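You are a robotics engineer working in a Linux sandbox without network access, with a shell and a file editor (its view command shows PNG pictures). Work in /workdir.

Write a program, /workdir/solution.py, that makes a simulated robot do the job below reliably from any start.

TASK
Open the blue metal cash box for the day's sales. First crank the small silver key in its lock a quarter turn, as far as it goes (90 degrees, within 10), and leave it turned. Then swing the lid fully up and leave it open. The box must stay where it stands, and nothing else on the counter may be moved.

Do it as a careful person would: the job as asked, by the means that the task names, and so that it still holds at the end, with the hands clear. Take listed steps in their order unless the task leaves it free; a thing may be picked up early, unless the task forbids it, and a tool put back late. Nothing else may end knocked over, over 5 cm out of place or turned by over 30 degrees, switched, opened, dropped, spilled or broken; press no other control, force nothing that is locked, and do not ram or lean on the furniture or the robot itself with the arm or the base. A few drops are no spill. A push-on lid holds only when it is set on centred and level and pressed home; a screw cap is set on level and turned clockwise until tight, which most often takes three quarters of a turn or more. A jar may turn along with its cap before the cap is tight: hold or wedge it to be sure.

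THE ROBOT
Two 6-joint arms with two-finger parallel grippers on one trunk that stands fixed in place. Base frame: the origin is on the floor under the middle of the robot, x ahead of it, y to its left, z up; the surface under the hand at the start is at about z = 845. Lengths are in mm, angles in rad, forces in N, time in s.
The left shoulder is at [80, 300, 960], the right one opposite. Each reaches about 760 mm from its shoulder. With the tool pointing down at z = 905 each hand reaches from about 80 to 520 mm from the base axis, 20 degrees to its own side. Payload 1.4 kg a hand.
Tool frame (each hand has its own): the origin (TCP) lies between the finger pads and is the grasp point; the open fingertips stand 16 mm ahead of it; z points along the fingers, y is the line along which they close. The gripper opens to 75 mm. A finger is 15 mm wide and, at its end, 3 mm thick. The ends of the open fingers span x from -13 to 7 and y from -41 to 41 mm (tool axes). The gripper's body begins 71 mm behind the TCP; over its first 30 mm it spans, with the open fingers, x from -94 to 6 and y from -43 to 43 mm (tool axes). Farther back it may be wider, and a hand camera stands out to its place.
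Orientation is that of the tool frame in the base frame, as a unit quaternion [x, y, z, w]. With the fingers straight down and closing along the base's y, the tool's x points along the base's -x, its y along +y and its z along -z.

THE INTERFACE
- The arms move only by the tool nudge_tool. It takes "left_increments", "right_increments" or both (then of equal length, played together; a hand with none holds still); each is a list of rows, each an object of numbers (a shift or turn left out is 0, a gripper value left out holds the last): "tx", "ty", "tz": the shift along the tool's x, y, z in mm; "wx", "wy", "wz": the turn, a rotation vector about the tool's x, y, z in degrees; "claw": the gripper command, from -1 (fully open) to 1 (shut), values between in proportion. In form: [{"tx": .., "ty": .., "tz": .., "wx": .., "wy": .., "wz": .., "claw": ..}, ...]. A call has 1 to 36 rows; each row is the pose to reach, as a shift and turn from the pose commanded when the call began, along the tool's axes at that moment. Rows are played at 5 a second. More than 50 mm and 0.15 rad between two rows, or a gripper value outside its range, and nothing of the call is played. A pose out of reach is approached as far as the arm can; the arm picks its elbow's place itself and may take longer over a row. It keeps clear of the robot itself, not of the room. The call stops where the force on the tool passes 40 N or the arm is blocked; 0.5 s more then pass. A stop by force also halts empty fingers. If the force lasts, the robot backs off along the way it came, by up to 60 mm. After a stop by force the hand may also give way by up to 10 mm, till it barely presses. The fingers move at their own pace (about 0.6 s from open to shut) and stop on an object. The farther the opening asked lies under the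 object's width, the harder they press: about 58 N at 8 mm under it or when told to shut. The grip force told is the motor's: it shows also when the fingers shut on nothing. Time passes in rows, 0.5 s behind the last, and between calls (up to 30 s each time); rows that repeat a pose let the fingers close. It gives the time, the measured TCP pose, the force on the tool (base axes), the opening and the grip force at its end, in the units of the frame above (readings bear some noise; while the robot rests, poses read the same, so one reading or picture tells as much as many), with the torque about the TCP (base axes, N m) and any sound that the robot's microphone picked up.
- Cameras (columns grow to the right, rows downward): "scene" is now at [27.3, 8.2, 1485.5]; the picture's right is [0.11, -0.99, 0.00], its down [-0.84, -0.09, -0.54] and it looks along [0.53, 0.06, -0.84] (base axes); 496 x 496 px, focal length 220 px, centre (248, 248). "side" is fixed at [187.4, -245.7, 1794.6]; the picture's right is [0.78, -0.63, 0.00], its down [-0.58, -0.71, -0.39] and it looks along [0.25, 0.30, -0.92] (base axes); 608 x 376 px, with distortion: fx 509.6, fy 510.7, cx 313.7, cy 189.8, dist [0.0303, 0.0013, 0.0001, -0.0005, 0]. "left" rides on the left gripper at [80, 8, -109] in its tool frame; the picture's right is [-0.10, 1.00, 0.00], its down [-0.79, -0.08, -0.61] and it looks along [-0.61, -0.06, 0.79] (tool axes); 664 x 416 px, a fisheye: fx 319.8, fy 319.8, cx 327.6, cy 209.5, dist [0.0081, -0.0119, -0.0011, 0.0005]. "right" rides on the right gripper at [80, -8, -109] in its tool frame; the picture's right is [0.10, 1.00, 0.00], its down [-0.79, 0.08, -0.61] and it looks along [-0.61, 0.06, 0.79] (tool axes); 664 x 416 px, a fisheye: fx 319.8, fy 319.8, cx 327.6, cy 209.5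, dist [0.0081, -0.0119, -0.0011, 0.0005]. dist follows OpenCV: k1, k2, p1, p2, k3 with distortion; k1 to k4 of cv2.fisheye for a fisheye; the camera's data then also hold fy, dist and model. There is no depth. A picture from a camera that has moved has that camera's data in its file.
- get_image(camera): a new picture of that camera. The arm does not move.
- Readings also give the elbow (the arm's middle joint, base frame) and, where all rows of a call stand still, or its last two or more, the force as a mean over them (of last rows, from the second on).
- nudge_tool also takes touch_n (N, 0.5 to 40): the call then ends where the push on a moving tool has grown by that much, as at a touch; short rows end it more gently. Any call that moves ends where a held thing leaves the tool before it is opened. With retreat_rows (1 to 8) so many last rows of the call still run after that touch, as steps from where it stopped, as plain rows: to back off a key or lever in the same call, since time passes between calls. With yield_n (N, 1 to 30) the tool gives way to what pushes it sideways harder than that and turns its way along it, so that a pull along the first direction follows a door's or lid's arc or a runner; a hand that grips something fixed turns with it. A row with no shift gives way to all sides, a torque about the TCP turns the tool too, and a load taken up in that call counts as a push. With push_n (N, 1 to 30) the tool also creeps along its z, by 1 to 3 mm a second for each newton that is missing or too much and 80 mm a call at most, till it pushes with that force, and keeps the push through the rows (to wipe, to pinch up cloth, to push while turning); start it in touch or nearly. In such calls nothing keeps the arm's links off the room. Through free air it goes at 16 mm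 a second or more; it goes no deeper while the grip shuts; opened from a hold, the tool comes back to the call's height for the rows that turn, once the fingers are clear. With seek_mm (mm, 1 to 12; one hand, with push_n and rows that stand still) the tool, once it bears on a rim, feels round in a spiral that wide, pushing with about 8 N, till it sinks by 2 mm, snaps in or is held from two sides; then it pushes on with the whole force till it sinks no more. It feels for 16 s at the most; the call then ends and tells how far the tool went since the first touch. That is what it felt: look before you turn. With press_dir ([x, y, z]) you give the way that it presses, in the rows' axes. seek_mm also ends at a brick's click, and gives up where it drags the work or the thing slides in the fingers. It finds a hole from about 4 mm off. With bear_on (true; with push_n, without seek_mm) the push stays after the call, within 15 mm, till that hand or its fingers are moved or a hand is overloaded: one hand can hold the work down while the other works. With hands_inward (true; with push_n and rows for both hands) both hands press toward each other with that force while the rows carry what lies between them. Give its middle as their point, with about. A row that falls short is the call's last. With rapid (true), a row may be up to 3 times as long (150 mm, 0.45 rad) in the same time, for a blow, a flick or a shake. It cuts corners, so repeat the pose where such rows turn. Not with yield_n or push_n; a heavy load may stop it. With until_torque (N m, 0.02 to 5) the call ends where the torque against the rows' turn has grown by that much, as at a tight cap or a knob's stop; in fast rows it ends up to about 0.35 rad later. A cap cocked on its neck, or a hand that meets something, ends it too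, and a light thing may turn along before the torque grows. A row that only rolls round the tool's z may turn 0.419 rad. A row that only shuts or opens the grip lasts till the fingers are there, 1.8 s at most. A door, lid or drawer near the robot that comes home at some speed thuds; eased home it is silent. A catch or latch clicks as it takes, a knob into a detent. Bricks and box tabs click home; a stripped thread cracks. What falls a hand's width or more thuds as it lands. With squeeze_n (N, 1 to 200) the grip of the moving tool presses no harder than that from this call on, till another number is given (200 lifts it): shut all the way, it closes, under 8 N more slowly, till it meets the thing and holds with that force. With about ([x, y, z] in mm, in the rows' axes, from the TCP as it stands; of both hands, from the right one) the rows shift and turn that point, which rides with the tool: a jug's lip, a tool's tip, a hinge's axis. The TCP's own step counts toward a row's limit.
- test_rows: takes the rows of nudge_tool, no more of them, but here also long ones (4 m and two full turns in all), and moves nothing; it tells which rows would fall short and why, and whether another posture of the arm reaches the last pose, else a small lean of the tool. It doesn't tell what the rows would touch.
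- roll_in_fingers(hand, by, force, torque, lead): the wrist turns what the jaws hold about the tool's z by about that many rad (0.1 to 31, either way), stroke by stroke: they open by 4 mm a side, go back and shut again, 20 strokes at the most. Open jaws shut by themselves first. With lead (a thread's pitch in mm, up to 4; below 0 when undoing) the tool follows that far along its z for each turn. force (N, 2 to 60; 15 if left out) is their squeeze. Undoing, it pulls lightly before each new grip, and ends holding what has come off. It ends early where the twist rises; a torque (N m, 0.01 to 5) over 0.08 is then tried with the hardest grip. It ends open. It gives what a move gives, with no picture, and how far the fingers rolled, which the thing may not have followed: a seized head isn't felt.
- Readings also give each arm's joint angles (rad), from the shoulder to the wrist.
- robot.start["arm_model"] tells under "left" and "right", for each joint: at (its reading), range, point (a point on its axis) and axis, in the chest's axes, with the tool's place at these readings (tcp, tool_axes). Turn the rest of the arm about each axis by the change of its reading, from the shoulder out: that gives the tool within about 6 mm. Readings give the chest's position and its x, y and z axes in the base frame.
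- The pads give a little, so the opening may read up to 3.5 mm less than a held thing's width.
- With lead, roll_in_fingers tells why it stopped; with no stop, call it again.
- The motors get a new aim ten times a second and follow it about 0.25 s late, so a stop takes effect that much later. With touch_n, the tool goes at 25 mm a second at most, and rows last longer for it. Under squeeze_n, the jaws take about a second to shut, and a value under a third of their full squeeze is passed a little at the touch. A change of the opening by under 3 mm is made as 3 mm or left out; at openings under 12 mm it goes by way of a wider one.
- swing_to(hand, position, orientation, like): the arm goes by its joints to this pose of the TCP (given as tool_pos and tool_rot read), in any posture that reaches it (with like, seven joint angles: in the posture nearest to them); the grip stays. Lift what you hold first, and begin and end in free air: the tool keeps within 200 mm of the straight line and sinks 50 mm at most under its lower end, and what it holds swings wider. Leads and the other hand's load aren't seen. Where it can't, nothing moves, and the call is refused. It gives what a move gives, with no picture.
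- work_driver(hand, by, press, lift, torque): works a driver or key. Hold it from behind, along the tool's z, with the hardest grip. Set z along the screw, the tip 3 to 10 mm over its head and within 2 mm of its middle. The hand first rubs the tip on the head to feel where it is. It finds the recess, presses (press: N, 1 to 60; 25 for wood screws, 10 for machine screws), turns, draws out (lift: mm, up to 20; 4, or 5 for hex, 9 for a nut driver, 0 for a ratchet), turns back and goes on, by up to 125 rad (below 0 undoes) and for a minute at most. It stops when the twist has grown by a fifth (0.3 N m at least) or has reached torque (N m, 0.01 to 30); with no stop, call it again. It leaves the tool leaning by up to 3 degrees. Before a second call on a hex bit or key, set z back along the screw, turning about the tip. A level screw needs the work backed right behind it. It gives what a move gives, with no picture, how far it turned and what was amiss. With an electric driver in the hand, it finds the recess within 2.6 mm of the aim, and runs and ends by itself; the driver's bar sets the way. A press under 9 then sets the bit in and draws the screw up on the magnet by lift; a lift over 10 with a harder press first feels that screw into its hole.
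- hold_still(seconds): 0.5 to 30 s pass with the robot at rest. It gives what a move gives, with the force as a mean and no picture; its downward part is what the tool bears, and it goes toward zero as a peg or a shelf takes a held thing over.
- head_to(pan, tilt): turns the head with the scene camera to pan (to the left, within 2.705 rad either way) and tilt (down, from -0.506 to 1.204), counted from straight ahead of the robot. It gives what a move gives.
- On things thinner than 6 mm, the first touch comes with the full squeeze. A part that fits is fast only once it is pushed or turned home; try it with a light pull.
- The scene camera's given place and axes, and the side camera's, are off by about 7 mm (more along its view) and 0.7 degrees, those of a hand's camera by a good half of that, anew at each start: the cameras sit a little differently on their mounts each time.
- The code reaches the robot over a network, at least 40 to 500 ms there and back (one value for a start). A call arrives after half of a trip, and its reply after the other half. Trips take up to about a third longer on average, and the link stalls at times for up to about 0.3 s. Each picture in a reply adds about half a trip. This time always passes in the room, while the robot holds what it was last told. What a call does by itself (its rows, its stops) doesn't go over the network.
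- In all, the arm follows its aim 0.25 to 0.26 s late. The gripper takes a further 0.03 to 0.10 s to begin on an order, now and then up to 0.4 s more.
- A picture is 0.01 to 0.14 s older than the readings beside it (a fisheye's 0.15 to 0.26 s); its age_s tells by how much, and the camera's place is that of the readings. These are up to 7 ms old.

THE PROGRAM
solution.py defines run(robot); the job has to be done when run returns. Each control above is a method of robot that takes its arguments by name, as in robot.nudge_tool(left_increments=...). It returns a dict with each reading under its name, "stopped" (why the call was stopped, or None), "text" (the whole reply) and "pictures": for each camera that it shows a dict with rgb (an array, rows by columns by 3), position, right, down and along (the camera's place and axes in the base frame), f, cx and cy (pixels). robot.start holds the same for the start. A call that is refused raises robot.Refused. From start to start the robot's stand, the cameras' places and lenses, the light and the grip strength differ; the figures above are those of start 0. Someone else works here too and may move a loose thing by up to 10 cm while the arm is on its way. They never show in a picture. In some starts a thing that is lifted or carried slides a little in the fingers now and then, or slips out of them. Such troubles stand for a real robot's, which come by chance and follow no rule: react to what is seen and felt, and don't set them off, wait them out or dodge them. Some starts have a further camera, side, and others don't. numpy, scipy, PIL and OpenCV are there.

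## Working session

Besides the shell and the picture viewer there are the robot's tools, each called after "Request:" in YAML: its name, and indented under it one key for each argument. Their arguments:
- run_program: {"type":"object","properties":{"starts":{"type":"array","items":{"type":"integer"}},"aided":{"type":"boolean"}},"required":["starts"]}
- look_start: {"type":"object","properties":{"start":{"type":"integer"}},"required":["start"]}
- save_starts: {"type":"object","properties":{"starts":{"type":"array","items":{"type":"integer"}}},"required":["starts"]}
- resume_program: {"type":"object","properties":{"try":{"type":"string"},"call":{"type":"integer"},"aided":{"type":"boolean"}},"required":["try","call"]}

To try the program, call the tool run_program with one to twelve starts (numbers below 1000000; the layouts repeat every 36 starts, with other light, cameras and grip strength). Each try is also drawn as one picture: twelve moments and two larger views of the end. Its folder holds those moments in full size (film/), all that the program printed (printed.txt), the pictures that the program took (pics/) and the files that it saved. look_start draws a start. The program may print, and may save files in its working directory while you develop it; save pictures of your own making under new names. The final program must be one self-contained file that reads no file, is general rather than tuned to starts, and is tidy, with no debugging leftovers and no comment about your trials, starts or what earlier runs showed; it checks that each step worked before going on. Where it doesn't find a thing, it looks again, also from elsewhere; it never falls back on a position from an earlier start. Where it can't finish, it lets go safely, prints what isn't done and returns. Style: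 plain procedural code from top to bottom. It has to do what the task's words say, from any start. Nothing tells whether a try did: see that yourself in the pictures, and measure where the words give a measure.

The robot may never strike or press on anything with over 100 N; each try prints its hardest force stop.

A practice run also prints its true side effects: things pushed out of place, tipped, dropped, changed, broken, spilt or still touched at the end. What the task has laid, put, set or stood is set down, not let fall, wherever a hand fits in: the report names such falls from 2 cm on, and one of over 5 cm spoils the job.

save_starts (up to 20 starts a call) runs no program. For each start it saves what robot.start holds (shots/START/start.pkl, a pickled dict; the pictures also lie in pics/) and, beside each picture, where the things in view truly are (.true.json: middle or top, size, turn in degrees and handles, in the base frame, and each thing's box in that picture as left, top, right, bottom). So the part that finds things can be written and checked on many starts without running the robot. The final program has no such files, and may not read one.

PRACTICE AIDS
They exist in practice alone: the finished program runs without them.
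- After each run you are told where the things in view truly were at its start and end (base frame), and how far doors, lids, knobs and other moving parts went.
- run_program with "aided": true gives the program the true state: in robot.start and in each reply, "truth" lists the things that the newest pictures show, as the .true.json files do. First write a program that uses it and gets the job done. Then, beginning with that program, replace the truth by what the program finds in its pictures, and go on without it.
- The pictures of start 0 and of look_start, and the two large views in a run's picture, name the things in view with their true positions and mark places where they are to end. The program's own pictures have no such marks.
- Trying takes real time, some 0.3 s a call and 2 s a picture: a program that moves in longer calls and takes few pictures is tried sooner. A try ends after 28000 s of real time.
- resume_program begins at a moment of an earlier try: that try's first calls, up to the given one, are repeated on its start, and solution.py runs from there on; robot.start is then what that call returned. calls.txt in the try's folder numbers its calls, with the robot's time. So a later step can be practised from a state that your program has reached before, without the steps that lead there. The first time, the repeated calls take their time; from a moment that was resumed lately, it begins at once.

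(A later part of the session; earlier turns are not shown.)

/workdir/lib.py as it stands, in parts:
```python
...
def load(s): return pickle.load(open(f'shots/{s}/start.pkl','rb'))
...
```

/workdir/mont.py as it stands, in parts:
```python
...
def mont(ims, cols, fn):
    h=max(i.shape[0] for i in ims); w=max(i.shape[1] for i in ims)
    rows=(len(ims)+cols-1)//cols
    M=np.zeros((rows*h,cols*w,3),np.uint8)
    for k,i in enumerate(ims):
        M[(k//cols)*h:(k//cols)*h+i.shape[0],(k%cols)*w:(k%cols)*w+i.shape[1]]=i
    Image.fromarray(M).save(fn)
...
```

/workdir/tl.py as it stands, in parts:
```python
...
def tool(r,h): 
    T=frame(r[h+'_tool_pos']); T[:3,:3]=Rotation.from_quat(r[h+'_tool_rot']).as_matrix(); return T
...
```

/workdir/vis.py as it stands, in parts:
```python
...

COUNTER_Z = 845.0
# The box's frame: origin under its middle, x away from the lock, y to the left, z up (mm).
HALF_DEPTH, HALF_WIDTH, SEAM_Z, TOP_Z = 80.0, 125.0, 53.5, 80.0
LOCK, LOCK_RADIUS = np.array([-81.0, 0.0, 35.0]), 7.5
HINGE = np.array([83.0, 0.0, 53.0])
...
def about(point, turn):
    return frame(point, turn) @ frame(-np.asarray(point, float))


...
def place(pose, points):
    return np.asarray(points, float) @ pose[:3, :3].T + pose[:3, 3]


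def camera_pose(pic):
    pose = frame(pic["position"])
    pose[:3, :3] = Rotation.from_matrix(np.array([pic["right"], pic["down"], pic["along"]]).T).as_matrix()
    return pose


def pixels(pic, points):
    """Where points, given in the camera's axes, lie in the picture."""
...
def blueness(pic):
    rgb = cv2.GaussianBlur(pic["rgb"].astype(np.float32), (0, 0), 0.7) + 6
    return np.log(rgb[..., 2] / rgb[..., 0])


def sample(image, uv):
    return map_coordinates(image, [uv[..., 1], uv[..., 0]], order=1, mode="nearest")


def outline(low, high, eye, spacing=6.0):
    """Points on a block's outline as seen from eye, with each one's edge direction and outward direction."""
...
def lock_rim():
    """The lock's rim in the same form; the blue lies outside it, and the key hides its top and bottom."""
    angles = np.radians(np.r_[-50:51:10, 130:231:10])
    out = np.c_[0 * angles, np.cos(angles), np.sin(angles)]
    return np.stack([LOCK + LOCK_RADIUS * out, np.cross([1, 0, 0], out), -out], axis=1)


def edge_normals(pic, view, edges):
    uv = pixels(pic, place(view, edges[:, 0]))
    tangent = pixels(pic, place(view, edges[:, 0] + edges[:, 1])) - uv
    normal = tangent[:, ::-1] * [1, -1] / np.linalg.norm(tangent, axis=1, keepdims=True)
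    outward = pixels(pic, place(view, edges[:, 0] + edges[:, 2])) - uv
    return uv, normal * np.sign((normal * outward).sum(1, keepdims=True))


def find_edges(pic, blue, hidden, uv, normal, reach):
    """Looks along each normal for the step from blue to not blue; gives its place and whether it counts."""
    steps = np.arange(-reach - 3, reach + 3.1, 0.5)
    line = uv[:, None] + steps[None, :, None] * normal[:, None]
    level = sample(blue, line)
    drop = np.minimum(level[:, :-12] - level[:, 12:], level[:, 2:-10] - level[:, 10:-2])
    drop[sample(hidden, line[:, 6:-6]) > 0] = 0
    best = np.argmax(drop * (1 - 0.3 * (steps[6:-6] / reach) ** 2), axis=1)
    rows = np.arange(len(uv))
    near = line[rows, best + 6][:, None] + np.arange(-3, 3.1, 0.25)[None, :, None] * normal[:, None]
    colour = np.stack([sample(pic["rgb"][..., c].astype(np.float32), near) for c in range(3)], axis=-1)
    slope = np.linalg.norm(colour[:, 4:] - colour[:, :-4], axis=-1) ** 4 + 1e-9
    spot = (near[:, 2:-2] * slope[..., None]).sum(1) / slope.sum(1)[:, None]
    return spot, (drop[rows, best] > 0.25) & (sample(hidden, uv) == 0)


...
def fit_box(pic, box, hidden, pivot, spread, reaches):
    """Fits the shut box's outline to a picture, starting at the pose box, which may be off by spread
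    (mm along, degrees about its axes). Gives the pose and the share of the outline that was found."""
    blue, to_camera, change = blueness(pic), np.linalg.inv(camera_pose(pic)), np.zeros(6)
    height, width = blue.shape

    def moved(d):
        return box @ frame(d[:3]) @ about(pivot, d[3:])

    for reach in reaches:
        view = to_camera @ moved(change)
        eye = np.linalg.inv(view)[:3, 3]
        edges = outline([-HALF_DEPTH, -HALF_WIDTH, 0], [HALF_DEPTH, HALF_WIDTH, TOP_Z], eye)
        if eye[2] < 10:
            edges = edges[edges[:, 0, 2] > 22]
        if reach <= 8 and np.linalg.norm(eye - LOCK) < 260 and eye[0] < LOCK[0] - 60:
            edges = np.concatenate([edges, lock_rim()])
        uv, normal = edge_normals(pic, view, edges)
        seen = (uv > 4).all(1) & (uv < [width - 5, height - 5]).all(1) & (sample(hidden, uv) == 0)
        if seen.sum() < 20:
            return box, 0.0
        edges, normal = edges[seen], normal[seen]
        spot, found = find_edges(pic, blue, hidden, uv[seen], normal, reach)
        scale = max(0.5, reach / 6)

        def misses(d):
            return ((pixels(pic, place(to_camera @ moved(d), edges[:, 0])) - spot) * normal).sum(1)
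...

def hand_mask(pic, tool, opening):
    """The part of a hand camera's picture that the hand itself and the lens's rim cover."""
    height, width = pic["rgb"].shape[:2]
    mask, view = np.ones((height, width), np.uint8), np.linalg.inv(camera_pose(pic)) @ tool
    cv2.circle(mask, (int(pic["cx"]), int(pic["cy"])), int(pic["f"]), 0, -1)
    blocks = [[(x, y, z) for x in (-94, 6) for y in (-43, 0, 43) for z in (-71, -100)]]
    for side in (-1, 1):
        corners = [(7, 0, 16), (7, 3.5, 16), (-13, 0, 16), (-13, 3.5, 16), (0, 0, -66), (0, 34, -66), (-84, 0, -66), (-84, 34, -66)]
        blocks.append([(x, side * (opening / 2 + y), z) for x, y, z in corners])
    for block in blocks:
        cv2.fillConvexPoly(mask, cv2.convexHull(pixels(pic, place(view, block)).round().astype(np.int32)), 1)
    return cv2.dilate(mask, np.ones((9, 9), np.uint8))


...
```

View /workdir/z.png

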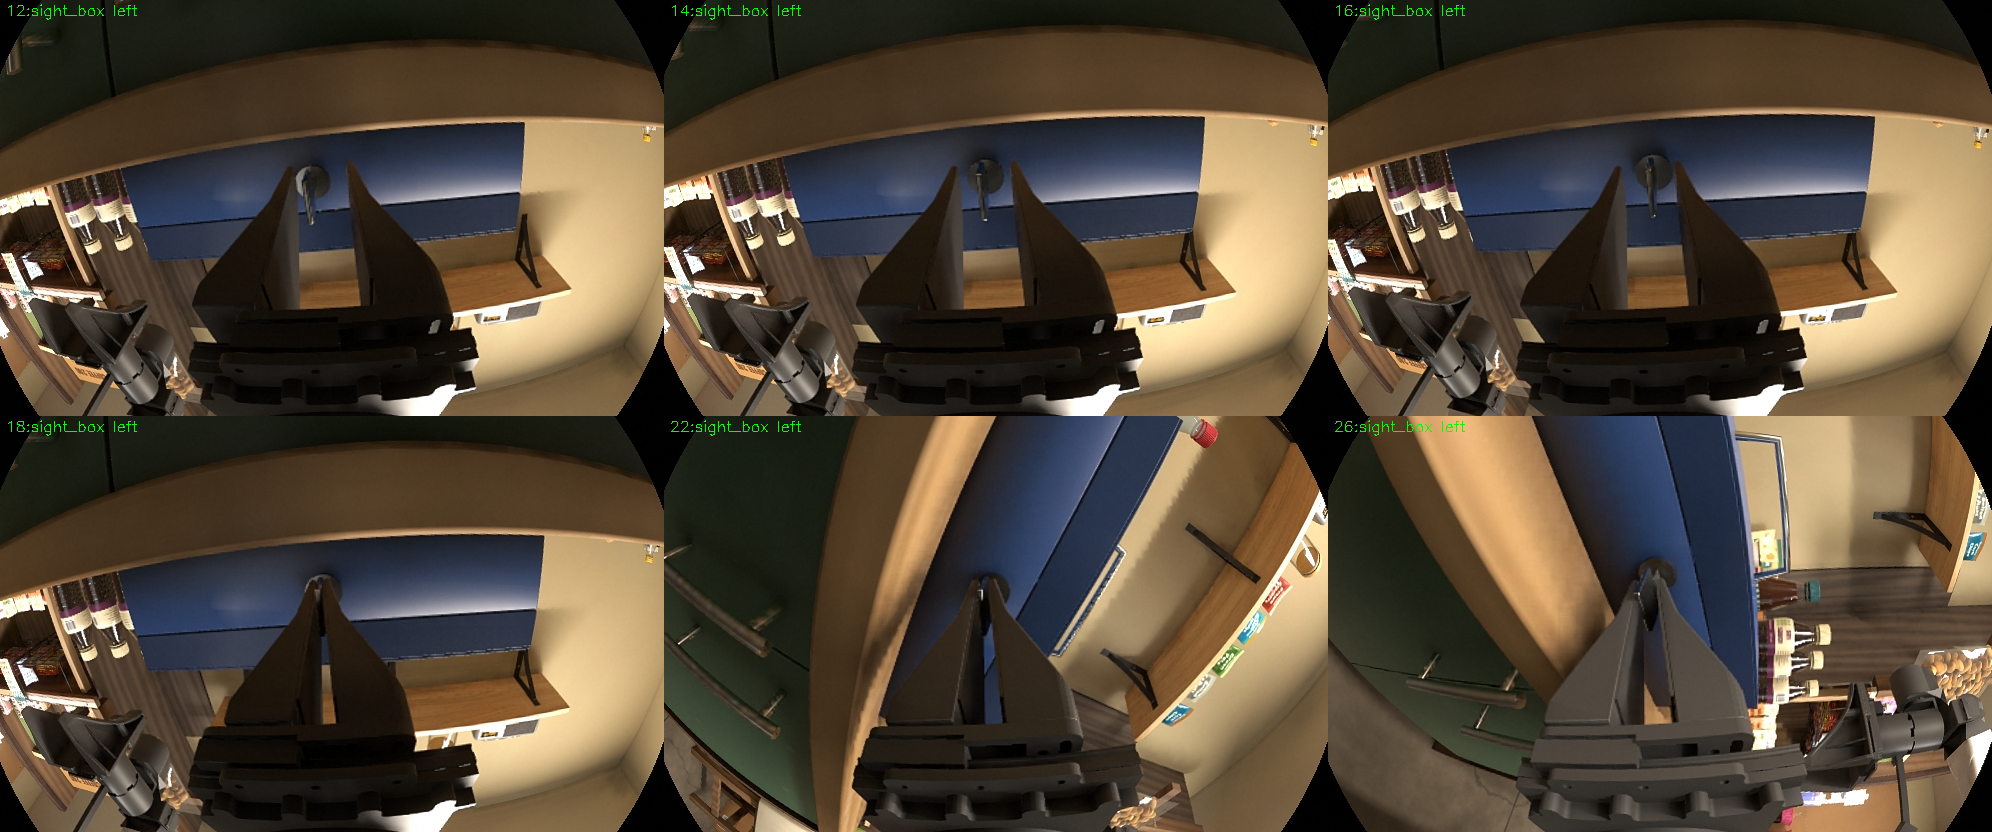

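```bash
cd /workdir; cat >> tl.py <<'EOF'
def sights(folder):
    """(tag, hand, corrected pic, rig-before, rig-after, reply) for each sight in a run"""
    L=pickle.load(open(folder+'/log.pkl','rb')); out=[]; last=None
    for tag,r,c in L:
        if 'left_tool_pos' in r: last=r
        for n,p in r.get('pictures',{}).items():
            if n in ('left','right') and 'mount' in c:
                p=dict(p); p['position']=place(camera_pose(p),c['mount'][n])
                out.append(dict(tag=tag,hand=n,pic=p,before=c,after=c.get('after'),now=last,reply=r))
    return out
def inbox(st,h,pose):
    pose=np.linalg.inv(st['box'])@pose; e=st['error'][h]; pose[:3,:3]=e[:3,:3]@pose[:3,:3]; pose[:3,3]+=e[:3,3]; return pose
def draw_edges(p,box,hidden,reach=3,zoom=2):
    view=np.linalg.inv(camera_pose(p))@box; eye=np.linalg.inv(view)[:3,3]
    E=np.r_[outline([-80,-125,0],[80,125,80],eye),lock_rim()]
    uv,n=edge_normals(p,view,E); spot,found=find_edges(p,blueness(p),hidden,uv,n,reach)
    im=cv2.resize((255*(p['rgb']/255.)**0.6).astype(np.uint8),None,fx=zoom,fy=zoom,interpolation=cv2.INTER_CUBIC)
    for u,s,f in zip(uv,spot,found):
        cv2.circle(im,tuple((((u+.5)*zoom-.5)*16).astype(int)),20,(0,255,0),-1,cv2.LINE_AA,4)
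        if f: cv2.circle(im,tuple((((s+.5)*zoom-.5)*16).astype(int)),20,(255,0,0),-1,cv2.LINE_AA,4)
    return im
EOF
cat > t.py <<'EOF'
from tl import *
S={int(s['tag'].split(':')[0]):s for s in sights('runs/007_start4')}
ims=[]
for n in (14,16):
    s=S[n]; h=s['hand']; read=tool(s['now'],h); hid=hand_mask(s['pic'],read,s['now'][h+'_opening'])
    ims.append(draw_edges(s['pic'],read@np.linalg.inv(inbox(s['after'],h,read)),hid,6)[150:620,150:1200])
mont(ims,1,'z.png')
EOF
python t.py
```

```text
(no output)
```

View /workdir/z.png

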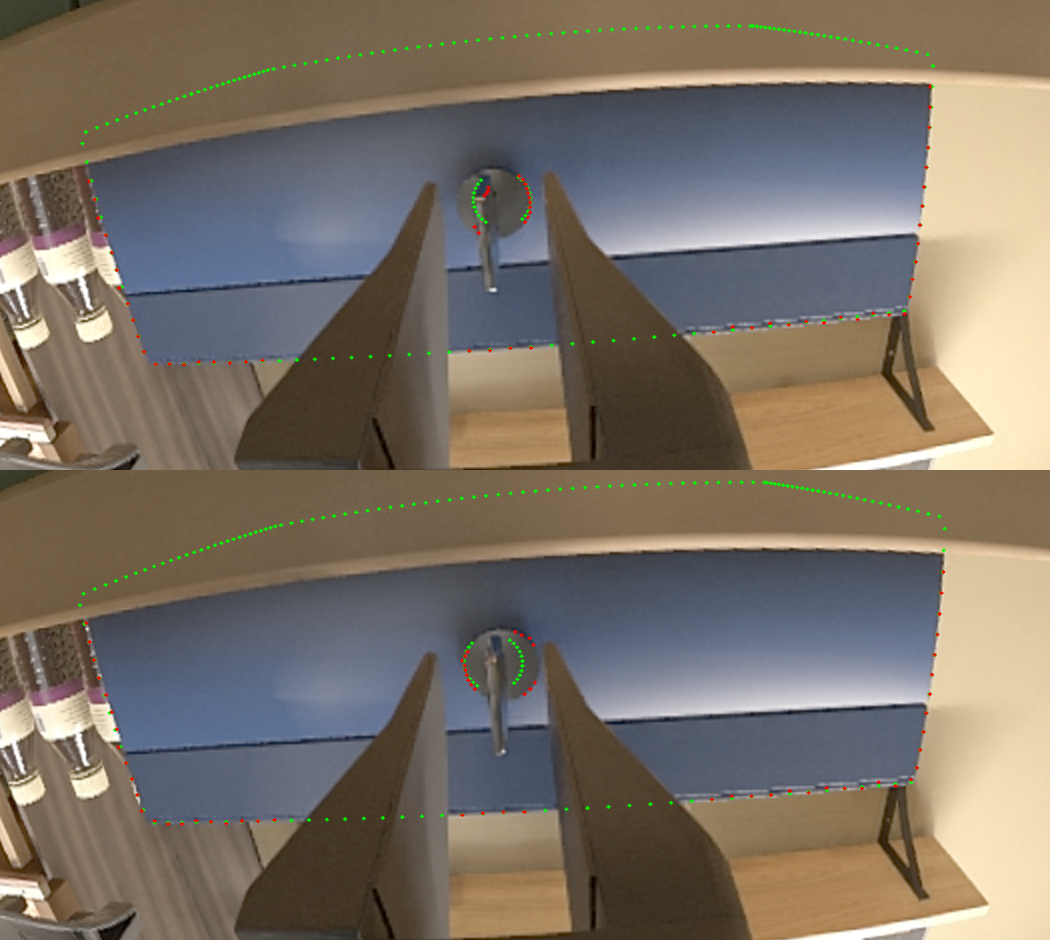

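```bash
cd /workdir; cat > t.py <<'EOF'
from tl import *
import vis
vis.LOCK_RADIUS=10.0
S={int(s['tag'].split(':')[0]):s for s in sights('runs/007_start4')}
ims=[]
for n in (6,8,10,14,16,28,30,32,34,44,46,36):
    s=S[n]; h=s['hand']; p=s['pic']; read=tool(s['now'],h); hid=hand_mask(p,read,s['now'][h+'_opening'])
    bel=inbox(s['after'],h,read)
    box,share=fit_box(p,read@np.linalg.inv(bel),hid,bel[:3,3],np.array([6,6,6,2,1.5,2.]),(12,8,6,3))
    print(n,share,bel[:3,3],(np.linalg.inv(box)@read)[:3,3], 'eye',(np.linalg.inv(box)@camera_pose(p))[:3,3])
    view=np.linalg.inv(camera_pose(p))@box
    c=pixels(p,place(view,[[-92,0,35]]))[0].astype(int); Z=6; R=40
    M=np.array([[Z,0,-Z*(c[0]-R)+ (Z-1)/2],[0,Z,-Z*(c[1]-R)+(Z-1)/2]],float)
    im=cv2.warpAffine((255*(p['rgb']/255.)**0.6).astype(np.uint8),M,(2*R*Z,2*R*Z),flags=cv2.INTER_CUBIC)
    a=np.radians(np.arange(0,360,15)); k=np.radians(90 if n>20 else 0)
    X=np.r_[np.c_[-81+0*a,10*np.cos(a),35+10*np.sin(a)],[[x,-w*np.sin(k),35+w*np.cos(k)] for x in (-111,-91) for w in (-11,11)]]
    for u in pixels(p,place(view,X)): cv2.circle(im,tuple(((M@[*u,1])*16).astype(int)),28,(0,255,0),-1,cv2.LINE_AA,4)
    cv2.putText(im,str(n),(5,15),0,0.5,(0,255,0)); ims.append(im)
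mont(ims,4,'z.png')
EOF
python t.py
```

```text
6 0.8734177215189873 [-142.2   16.1  133.9] [-141.6   14.5  134.8] eye [-273.6   25.7  169.6]
8 1.0 [-137.9  -10.    82.2] [-137.6   -7.4   83. ] eye [-273.1    0.    63.6]
10 0.9253731343283582 [-138.    -1.6   36.9] [-137.6    2.4   36.2] eye [-265.    15.9  -12.8]
14 0.9523809523809523 [-111.9   -1.6   33.6] [-111.4    1.4   32.9] eye [-239.1   16.6  -15.3]
16 0.9285714285714286 [-109.7    1.4   35.7] [-110.1   -1.5   35.3] eye [-236.6   12.8  -15.3]
28 0.8282828282828283 [-115.6   -9.3   40.5] [-116.1   -5.9   40.9] eye [-212.1   77.1   92.3]
30 0.8333333333333334 [-138.6   -2.2   39.3] [-138.6    0.7   39.3] eye [-239.5   77.7   90.5]
32 0.9758064516129032 [-146.8   -0.8   79.1] [-146.2    2.4   79.7] eye [-280.7   17.4   59.5]
34 0.9620253164556962 [-153.5    6.7  135.2] [-153.5    7.4  135.2] eye [-284.6   23.6  170.9]
44 0.9836065573770492 [-25.6   3.2 105.2] [-25.7   4.2 105. ] eye [ -75.3 -104.   180.9]
46 0.9830508474576272 [-21.4  -2.1 103.9] [-21.4  -2.  103.9] eye [ -72.3 -109.   180.7]
36 0.9137931034482759 [-52.1 187.4 152.2] [-52.1 187.4 152.2] eye [-45.9 323.5 151. ]
```

View /workdir/z.png

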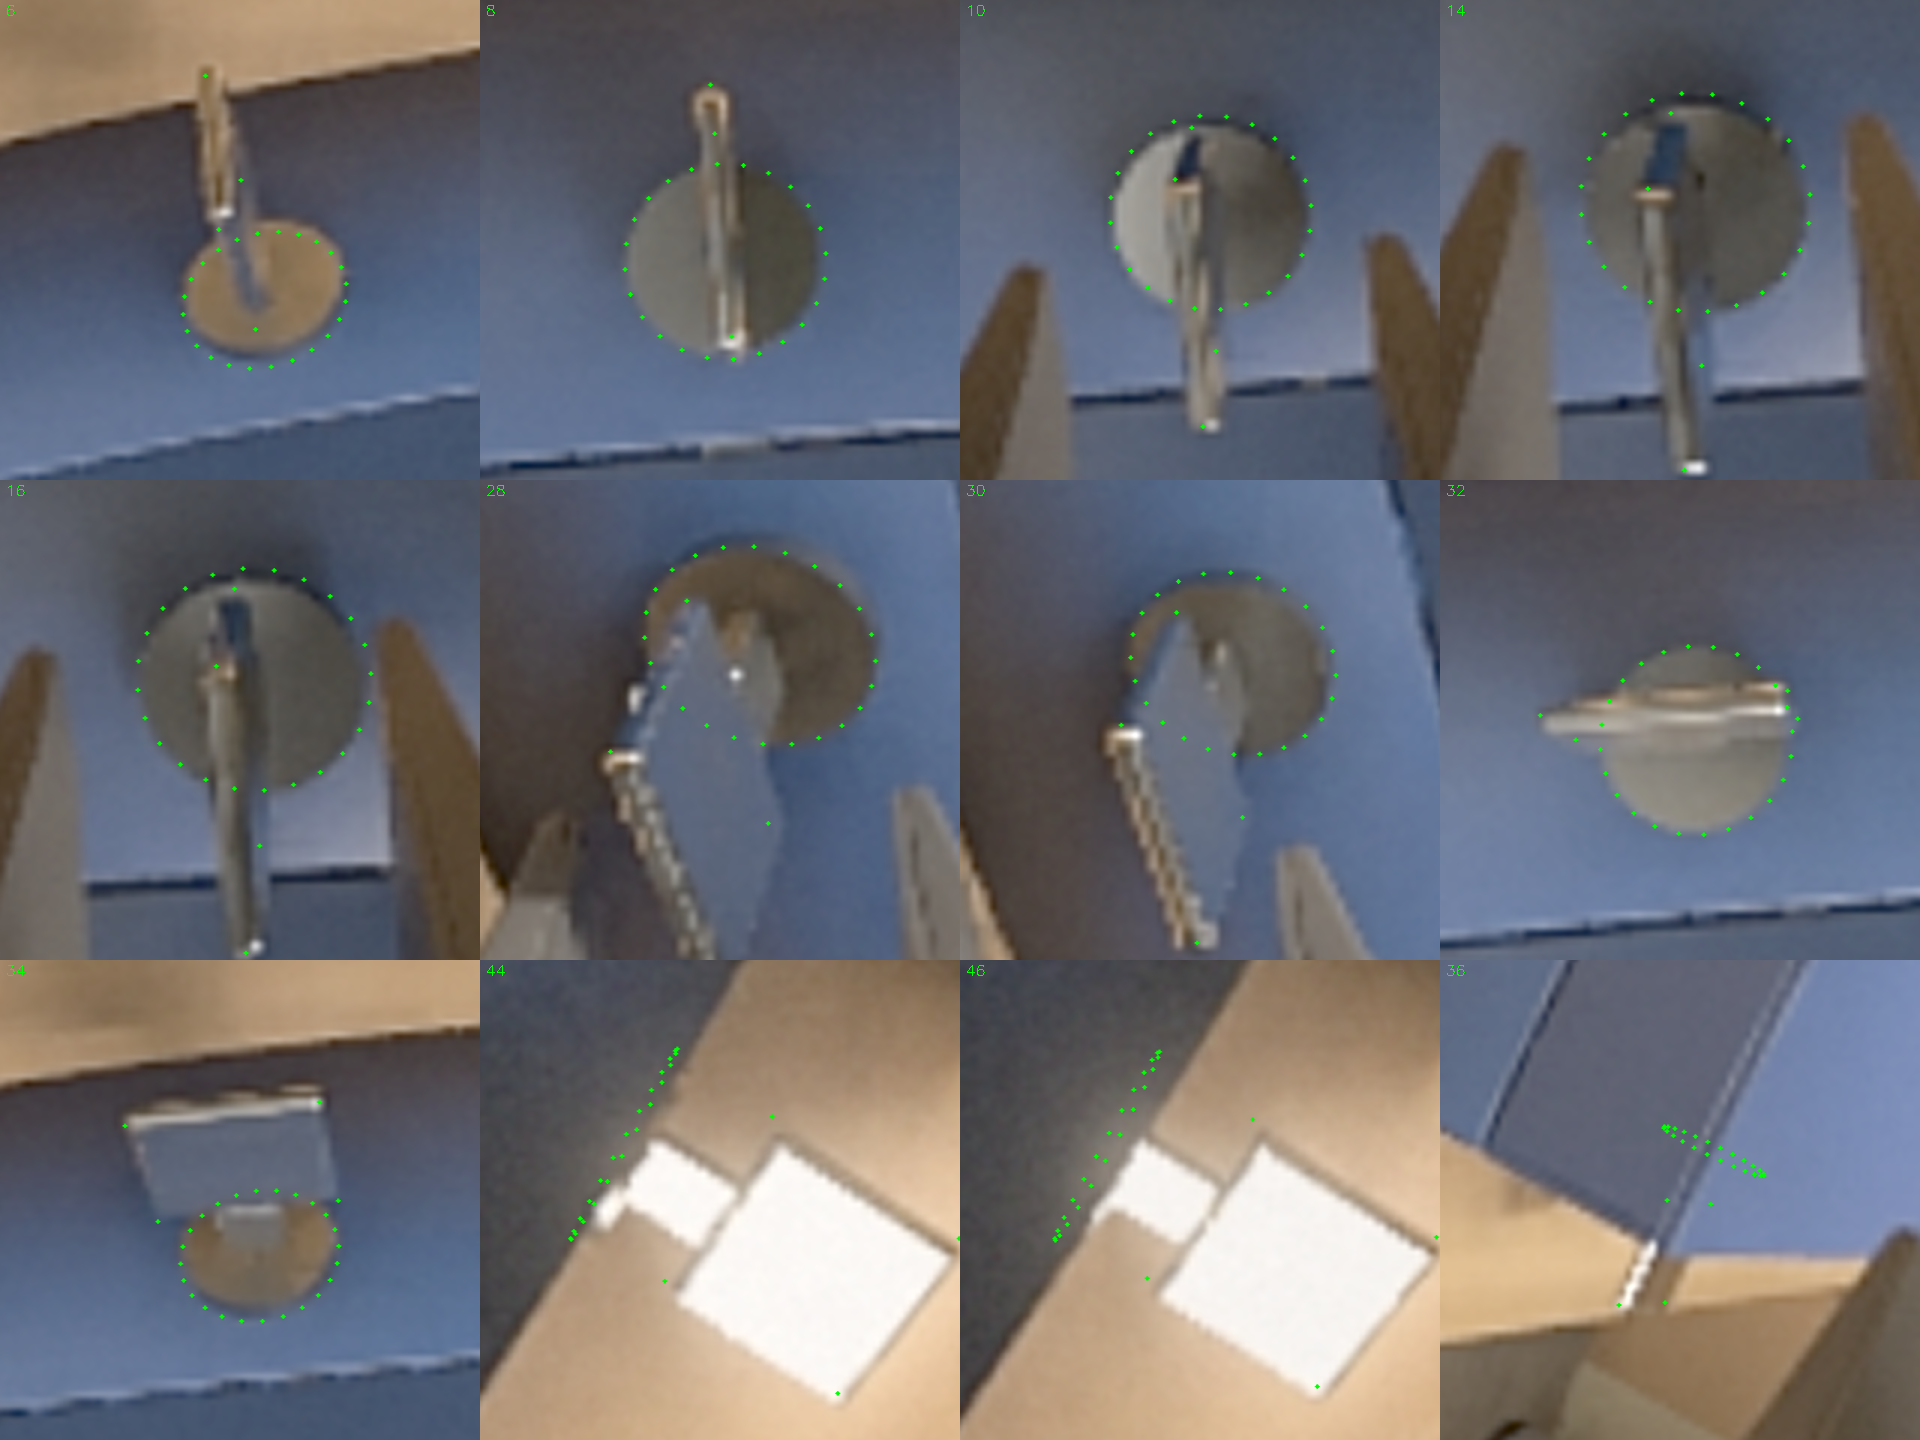

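```bash
cd /workdir; python - <<'EOF'
s=open('vis.py').read()
s=s.replace("LOCK, LOCK_RADIUS = np.array([-81.0, 0.0, 35.0]), 7.5","LOCK, LOCK_RADIUS, KEY_END_X = np.array([-82.0, 0.0, 35.0]), 10.0, -111.0").replace("53.5, 80.0","53.0, 80.0")
s=s.replace('''def find_edges(''','''def visible(hidden, uv):
    return (uv > 4).all(1) & (uv < np.array(hidden.shape[::-1]) - 5).all(1) & (sample(hidden, uv) == 0)


def find_edges(''')
s=s.replace('''    height, width = blue.shape

    def moved''','''
    def moved''').replace('''seen = (uv > 4).all(1) & (uv < [width - 5, height - 5]).all(1) & (sample(hidden, uv) == 0)''','seen = visible(hidden, uv)')
s=s.replace('''def hand_mask(''','''def key_angle(pic, box):
    """The key's turn in degrees: the direction in which the outer edge of its bow stands out most."""
    view, angles, scores = np.linalg.inv(camera_pose(pic)) @ box, np.arange(-20, 112, 2), []
    colours = np.log(pic["rgb"].astype(np.float32) + 20).transpose(2, 0, 1)
    strip = np.array([(KEY_END_X, y, LOCK[2] + z) for y in np.linspace(-3.5, 3.5, 15) for z in np.linspace(-10, 10, 21)])
    for angle in angles:
        uv = pixels(pic, place(view @ about(LOCK, [angle, 0, 0]), strip))
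        profile = np.array([sample(colour, uv).reshape(15, 21).mean(1) for colour in colours])
        scores.append((np.diff(profile) ** 2).sum())
    return float(angles[np.argmax(scores)])


def lid_angle(pic, box, hidden):
    """The lid's turn in degrees at which its outline fits the picture best, or None if it fits nowhere."""
    blue, angles, scores = blueness(pic), np.arange(0, 112, 2), []
    for angle in angles:
        view = np.linalg.inv(camera_pose(pic)) @ box @ about(HINGE, [0, angle, 0])
        edges = outline([-HALF_DEPTH, -HALF_WIDTH, SEAM_Z], [HALF_DEPTH, HALF_WIDTH, TOP_Z], np.linalg.inv(view)[:3, 3])
        uv, normal = edge_normals(pic, view, edges)
        inside, outside = sample(blue, uv - 3 * normal), sample(blue, uv + 3 * normal)
        steps = np.clip(np.minimum(inside - outside, 2 * inside), 0, 0.5)[visible(hidden, uv)]
        scores.append(2 * steps.sum() / max(len(steps), 20))
    DEBUG.append(scores)
    return float(angles[np.argmax(scores)]) if max(scores) > 0.2 else None


def hand_mask(''')
s=s.replace("COUNTER_Z = 845.0","DEBUG = []\nCOUNTER_Z = 845.0")
open('vis.py','w').write(s)
EOF
cat > t.py <<'EOF'
from tl import *
import glob,vis,time
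def tr(r,n):
    for x in r.get('truth',[]):
        if x['name']==n: return x['now']
for f in ['runs/005_start4','runs/007_start4']:
  for s in sights(f):
    h=s['hand']; p=s['pic']; read=tool(s['now'],h); hid=hand_mask(p,read,s['now'][h+'_opening']); st=s['after'] or s['before']
    if st['box'] is None: continue
    bel=inbox(st,h,read); box=read@np.linalg.inv(bel)
    eye=(np.linalg.inv(box)@camera_pose(p))[:3,3]
    if s['after'] and eye[0]<-250 and eye[2]>20:
        box,share=fit_box(p,box,hid,bel[:3,3],np.array([6,6,6,2,1.5,2.]),(12,8,6,3))
        print(f,s['tag'],eye,'key',key_angle(p,box),tr(s['reply'],'cash box key'))
    if not s['after'] or eye[1]>200:
        t=time.time(); a=lid_angle(p,box,hid)
        print(f,s['tag'],h,'lid',a,tr(s['reply'],'cash box lid'),round(max(vis.DEBUG[-1]),2),(np.array(vis.DEBUG[-1])*9.9).astype(int).astype(str).tolist() and ''.join(str(int(x*9.9)) for x in vis.DEBUG[-1]),round(time.time()-t,2))
  L=pickle.load(open(f+'/log.pkl','rb'))
  for tag,r,c in L:
    if 'scene' in r.get('pictures',{}):
        p=r['pictures']['scene']; a=lid_angle(p,c['box'],np.zeros(p['rgb'].shape[:2],np.uint8))
        print(f,tag,'scene',a,tr(r,'cash box lid'),round(max(vis.DEBUG[-1]),2),''.join(str(int(x*9.9)) for x in vis.DEBUG[-1]))
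EOF
python t.py
```

```text
runs/005_start4 2:calibrate_camera left lid 34.0 -0.0 0.51 10012211111222223500000000000000000000000000000000000000 0.07
runs/005_start4 4:calibrate_camera right lid 0.0 -0.0 0.2 10011000000000010000000000000000000000000000000000000000 0.06
runs/005_start4 6:sight_box [-273.    22.8  167.5] key 2.0 -0.0
runs/005_start4 8:sight_box [-276.5    2.3   57.4] key -2.0 -0.0
runs/005_start4 43:sight_box [-275.3   10.1   37.8] key 64.0 64.7
runs/005_start4 54:run right lid 6.0 1.5 0.76 55676410000000000000000000000000000000000000000000000000 0.07
runs/005_start4 55:run left lid 2.0 1.5 0.21 12111111111000000000000000000000000000000000000000000000 0.07
runs/005_start4 58:run right lid 14.0 8.3 0.77 13455677741000000000000000000000000000000000000000000000 0.07
runs/005_start4 59:run left lid 8.0 8.3 0.28 10012222222221111111111111111111111111111111111111010000 0.06
runs/005_start4 62:run right lid 26.0 18.7 0.76 00001234544457510000000000000000000000000000000000000000 0.06
runs/005_start4 63:run left lid 18.0 18.7 0.37 11001001233332222222222222221122221111111111111112322111 0.06
runs/005_start4 67:run right lid 0.0 -0.0 0.47 43320112111000000000000000000000000000000000000000000000 0.06
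runs/005_start4 68:run left lid 0.0 -0.0 0.36 31111111111000000000000000000000000000000000000000000000 0.06
runs/005_start4 21:run scene 8.0 -0.0 0.87 77788766544332211111000000000000000000000000000000000000
runs/005_start4 24:run scene 8.0 -0.0 0.87 77788766544332221111000000000000000000000000000000000000
runs/005_start4 27:run scene 8.0 -0.0 0.87 77788766544332211111000000000000000000000000000000000000
runs/005_start4 30:run scene 8.0 -0.0 0.86 77788766544332211111000000000000000000000000000000000000
runs/005_start4 33:run scene 8.0 -0.0 0.86 77778766544332221111000000000000000000000000000000000000
runs/005_start4 36:run scene 8.0 -0.0 0.86 77788766544332211111000000000000000000000000000000000000
runs/005_start4 56:run scene 10.0 1.5 0.36 33333332221111100000000000000000000000000000000000000000
runs/005_start4 60:run scene 0.0 8.3 0.59 55433332222221111100000000000000000000000000000000000000
runs/005_start4 64:run scene 0.0 18.7 0.65 66544444444332222111110000000000000000000000000000000000
runs/005_start4 69:run scene 8.0 -0.0 0.63 55556544332211111011000000000000000000000000000000000000
runs/007_start4 2:calibrate_camera left lid 34.0 -0.0 0.51 10012211112222233500000000000000000000000000000000000000 0.07
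runs/007_start4 4:calibrate_camera right lid None -0.0 0.18 10011000000000010000000000000000000000000000000000000000 0.07
runs/007_start4 6:sight_box [-274.4   28.2  167.6] key 0.0 -0.0
runs/007_start4 8:sight_box [-273.3   -4.6   61.5] key 0.0 -0.0
runs/007_start4 32:sight_box [-281.4   11.6   57.6] key 90.0 90.0
runs/007_start4 34:sight_box [-284.7   22.4  170.8] key 90.0 90.0
runs/007_start4 36:sight_box left lid 0.0 -0.0 0.8 76433221110000000000000000000000000000000000000000000000 0.07
runs/007_start4 38:sight_box left lid 0.0 -0.0 0.74 75432111000000000000000000000000000000000000000000000000 0.07
runs/007_start4 50:run left lid 14.0 18.1 0.53 44444445553320000000000000000000000000000000000000000000 0.07
runs/007_start4 52:run right lid 28.0 26.1 0.71 00000001244456763100000000000000000000000000000000000000 0.08
runs/007_start4 53:run left lid 26.0 26.1 0.66 11222222233346100000000000000000000000000000000000000000 0.07
runs/007_start4 56:run left lid 26.0 26.2 0.32 00000000000013000000000000000000000000000000000000000000 0.07
runs/007_start4 58:run left lid 28.0 28.2 0.35 00000000000001300000000000000000000000000000000000000000 0.07
runs/007_start4 61:run left lid 28.0 28.9 0.34 00000000000000300000000000000000000000000000000000000000 0.07
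runs/007_start4 64:run left lid 64.0 61.5 0.32 11000000000000000000000000000111322222222222232222222222 0.07
runs/007_start4 65:run right lid 58.0 61.5 0.28 11110000000000000000000000002210000000000000000000000000 0.07
runs/007_start4 67:run left lid 96.0 95.2 0.75 00000000000000000000000000000000000000000111122474332222 0.06
runs/007_start4 69:run left lid 100.0 100.0 0.64 00000000000000000000000000000000000000000000000012642211 0.06
runs/007_start4 72:run left lid 100.0 100.0 0.63 00000000000000000000000000000000000000000000000000652211 0.06
runs/007_start4 73:run right lid 84.0 100.0 0.51 11110010000000001111111110112223332222322454311122111100 0.06
runs/007_start4 54:run scene 0.0 26.1 0.54 55433333333332211000000000000000000000000000000000000000
runs/007_start4 74:run scene 92.0 100.0 0.61 22222111111111111122100001111222222333333334566665432223
```

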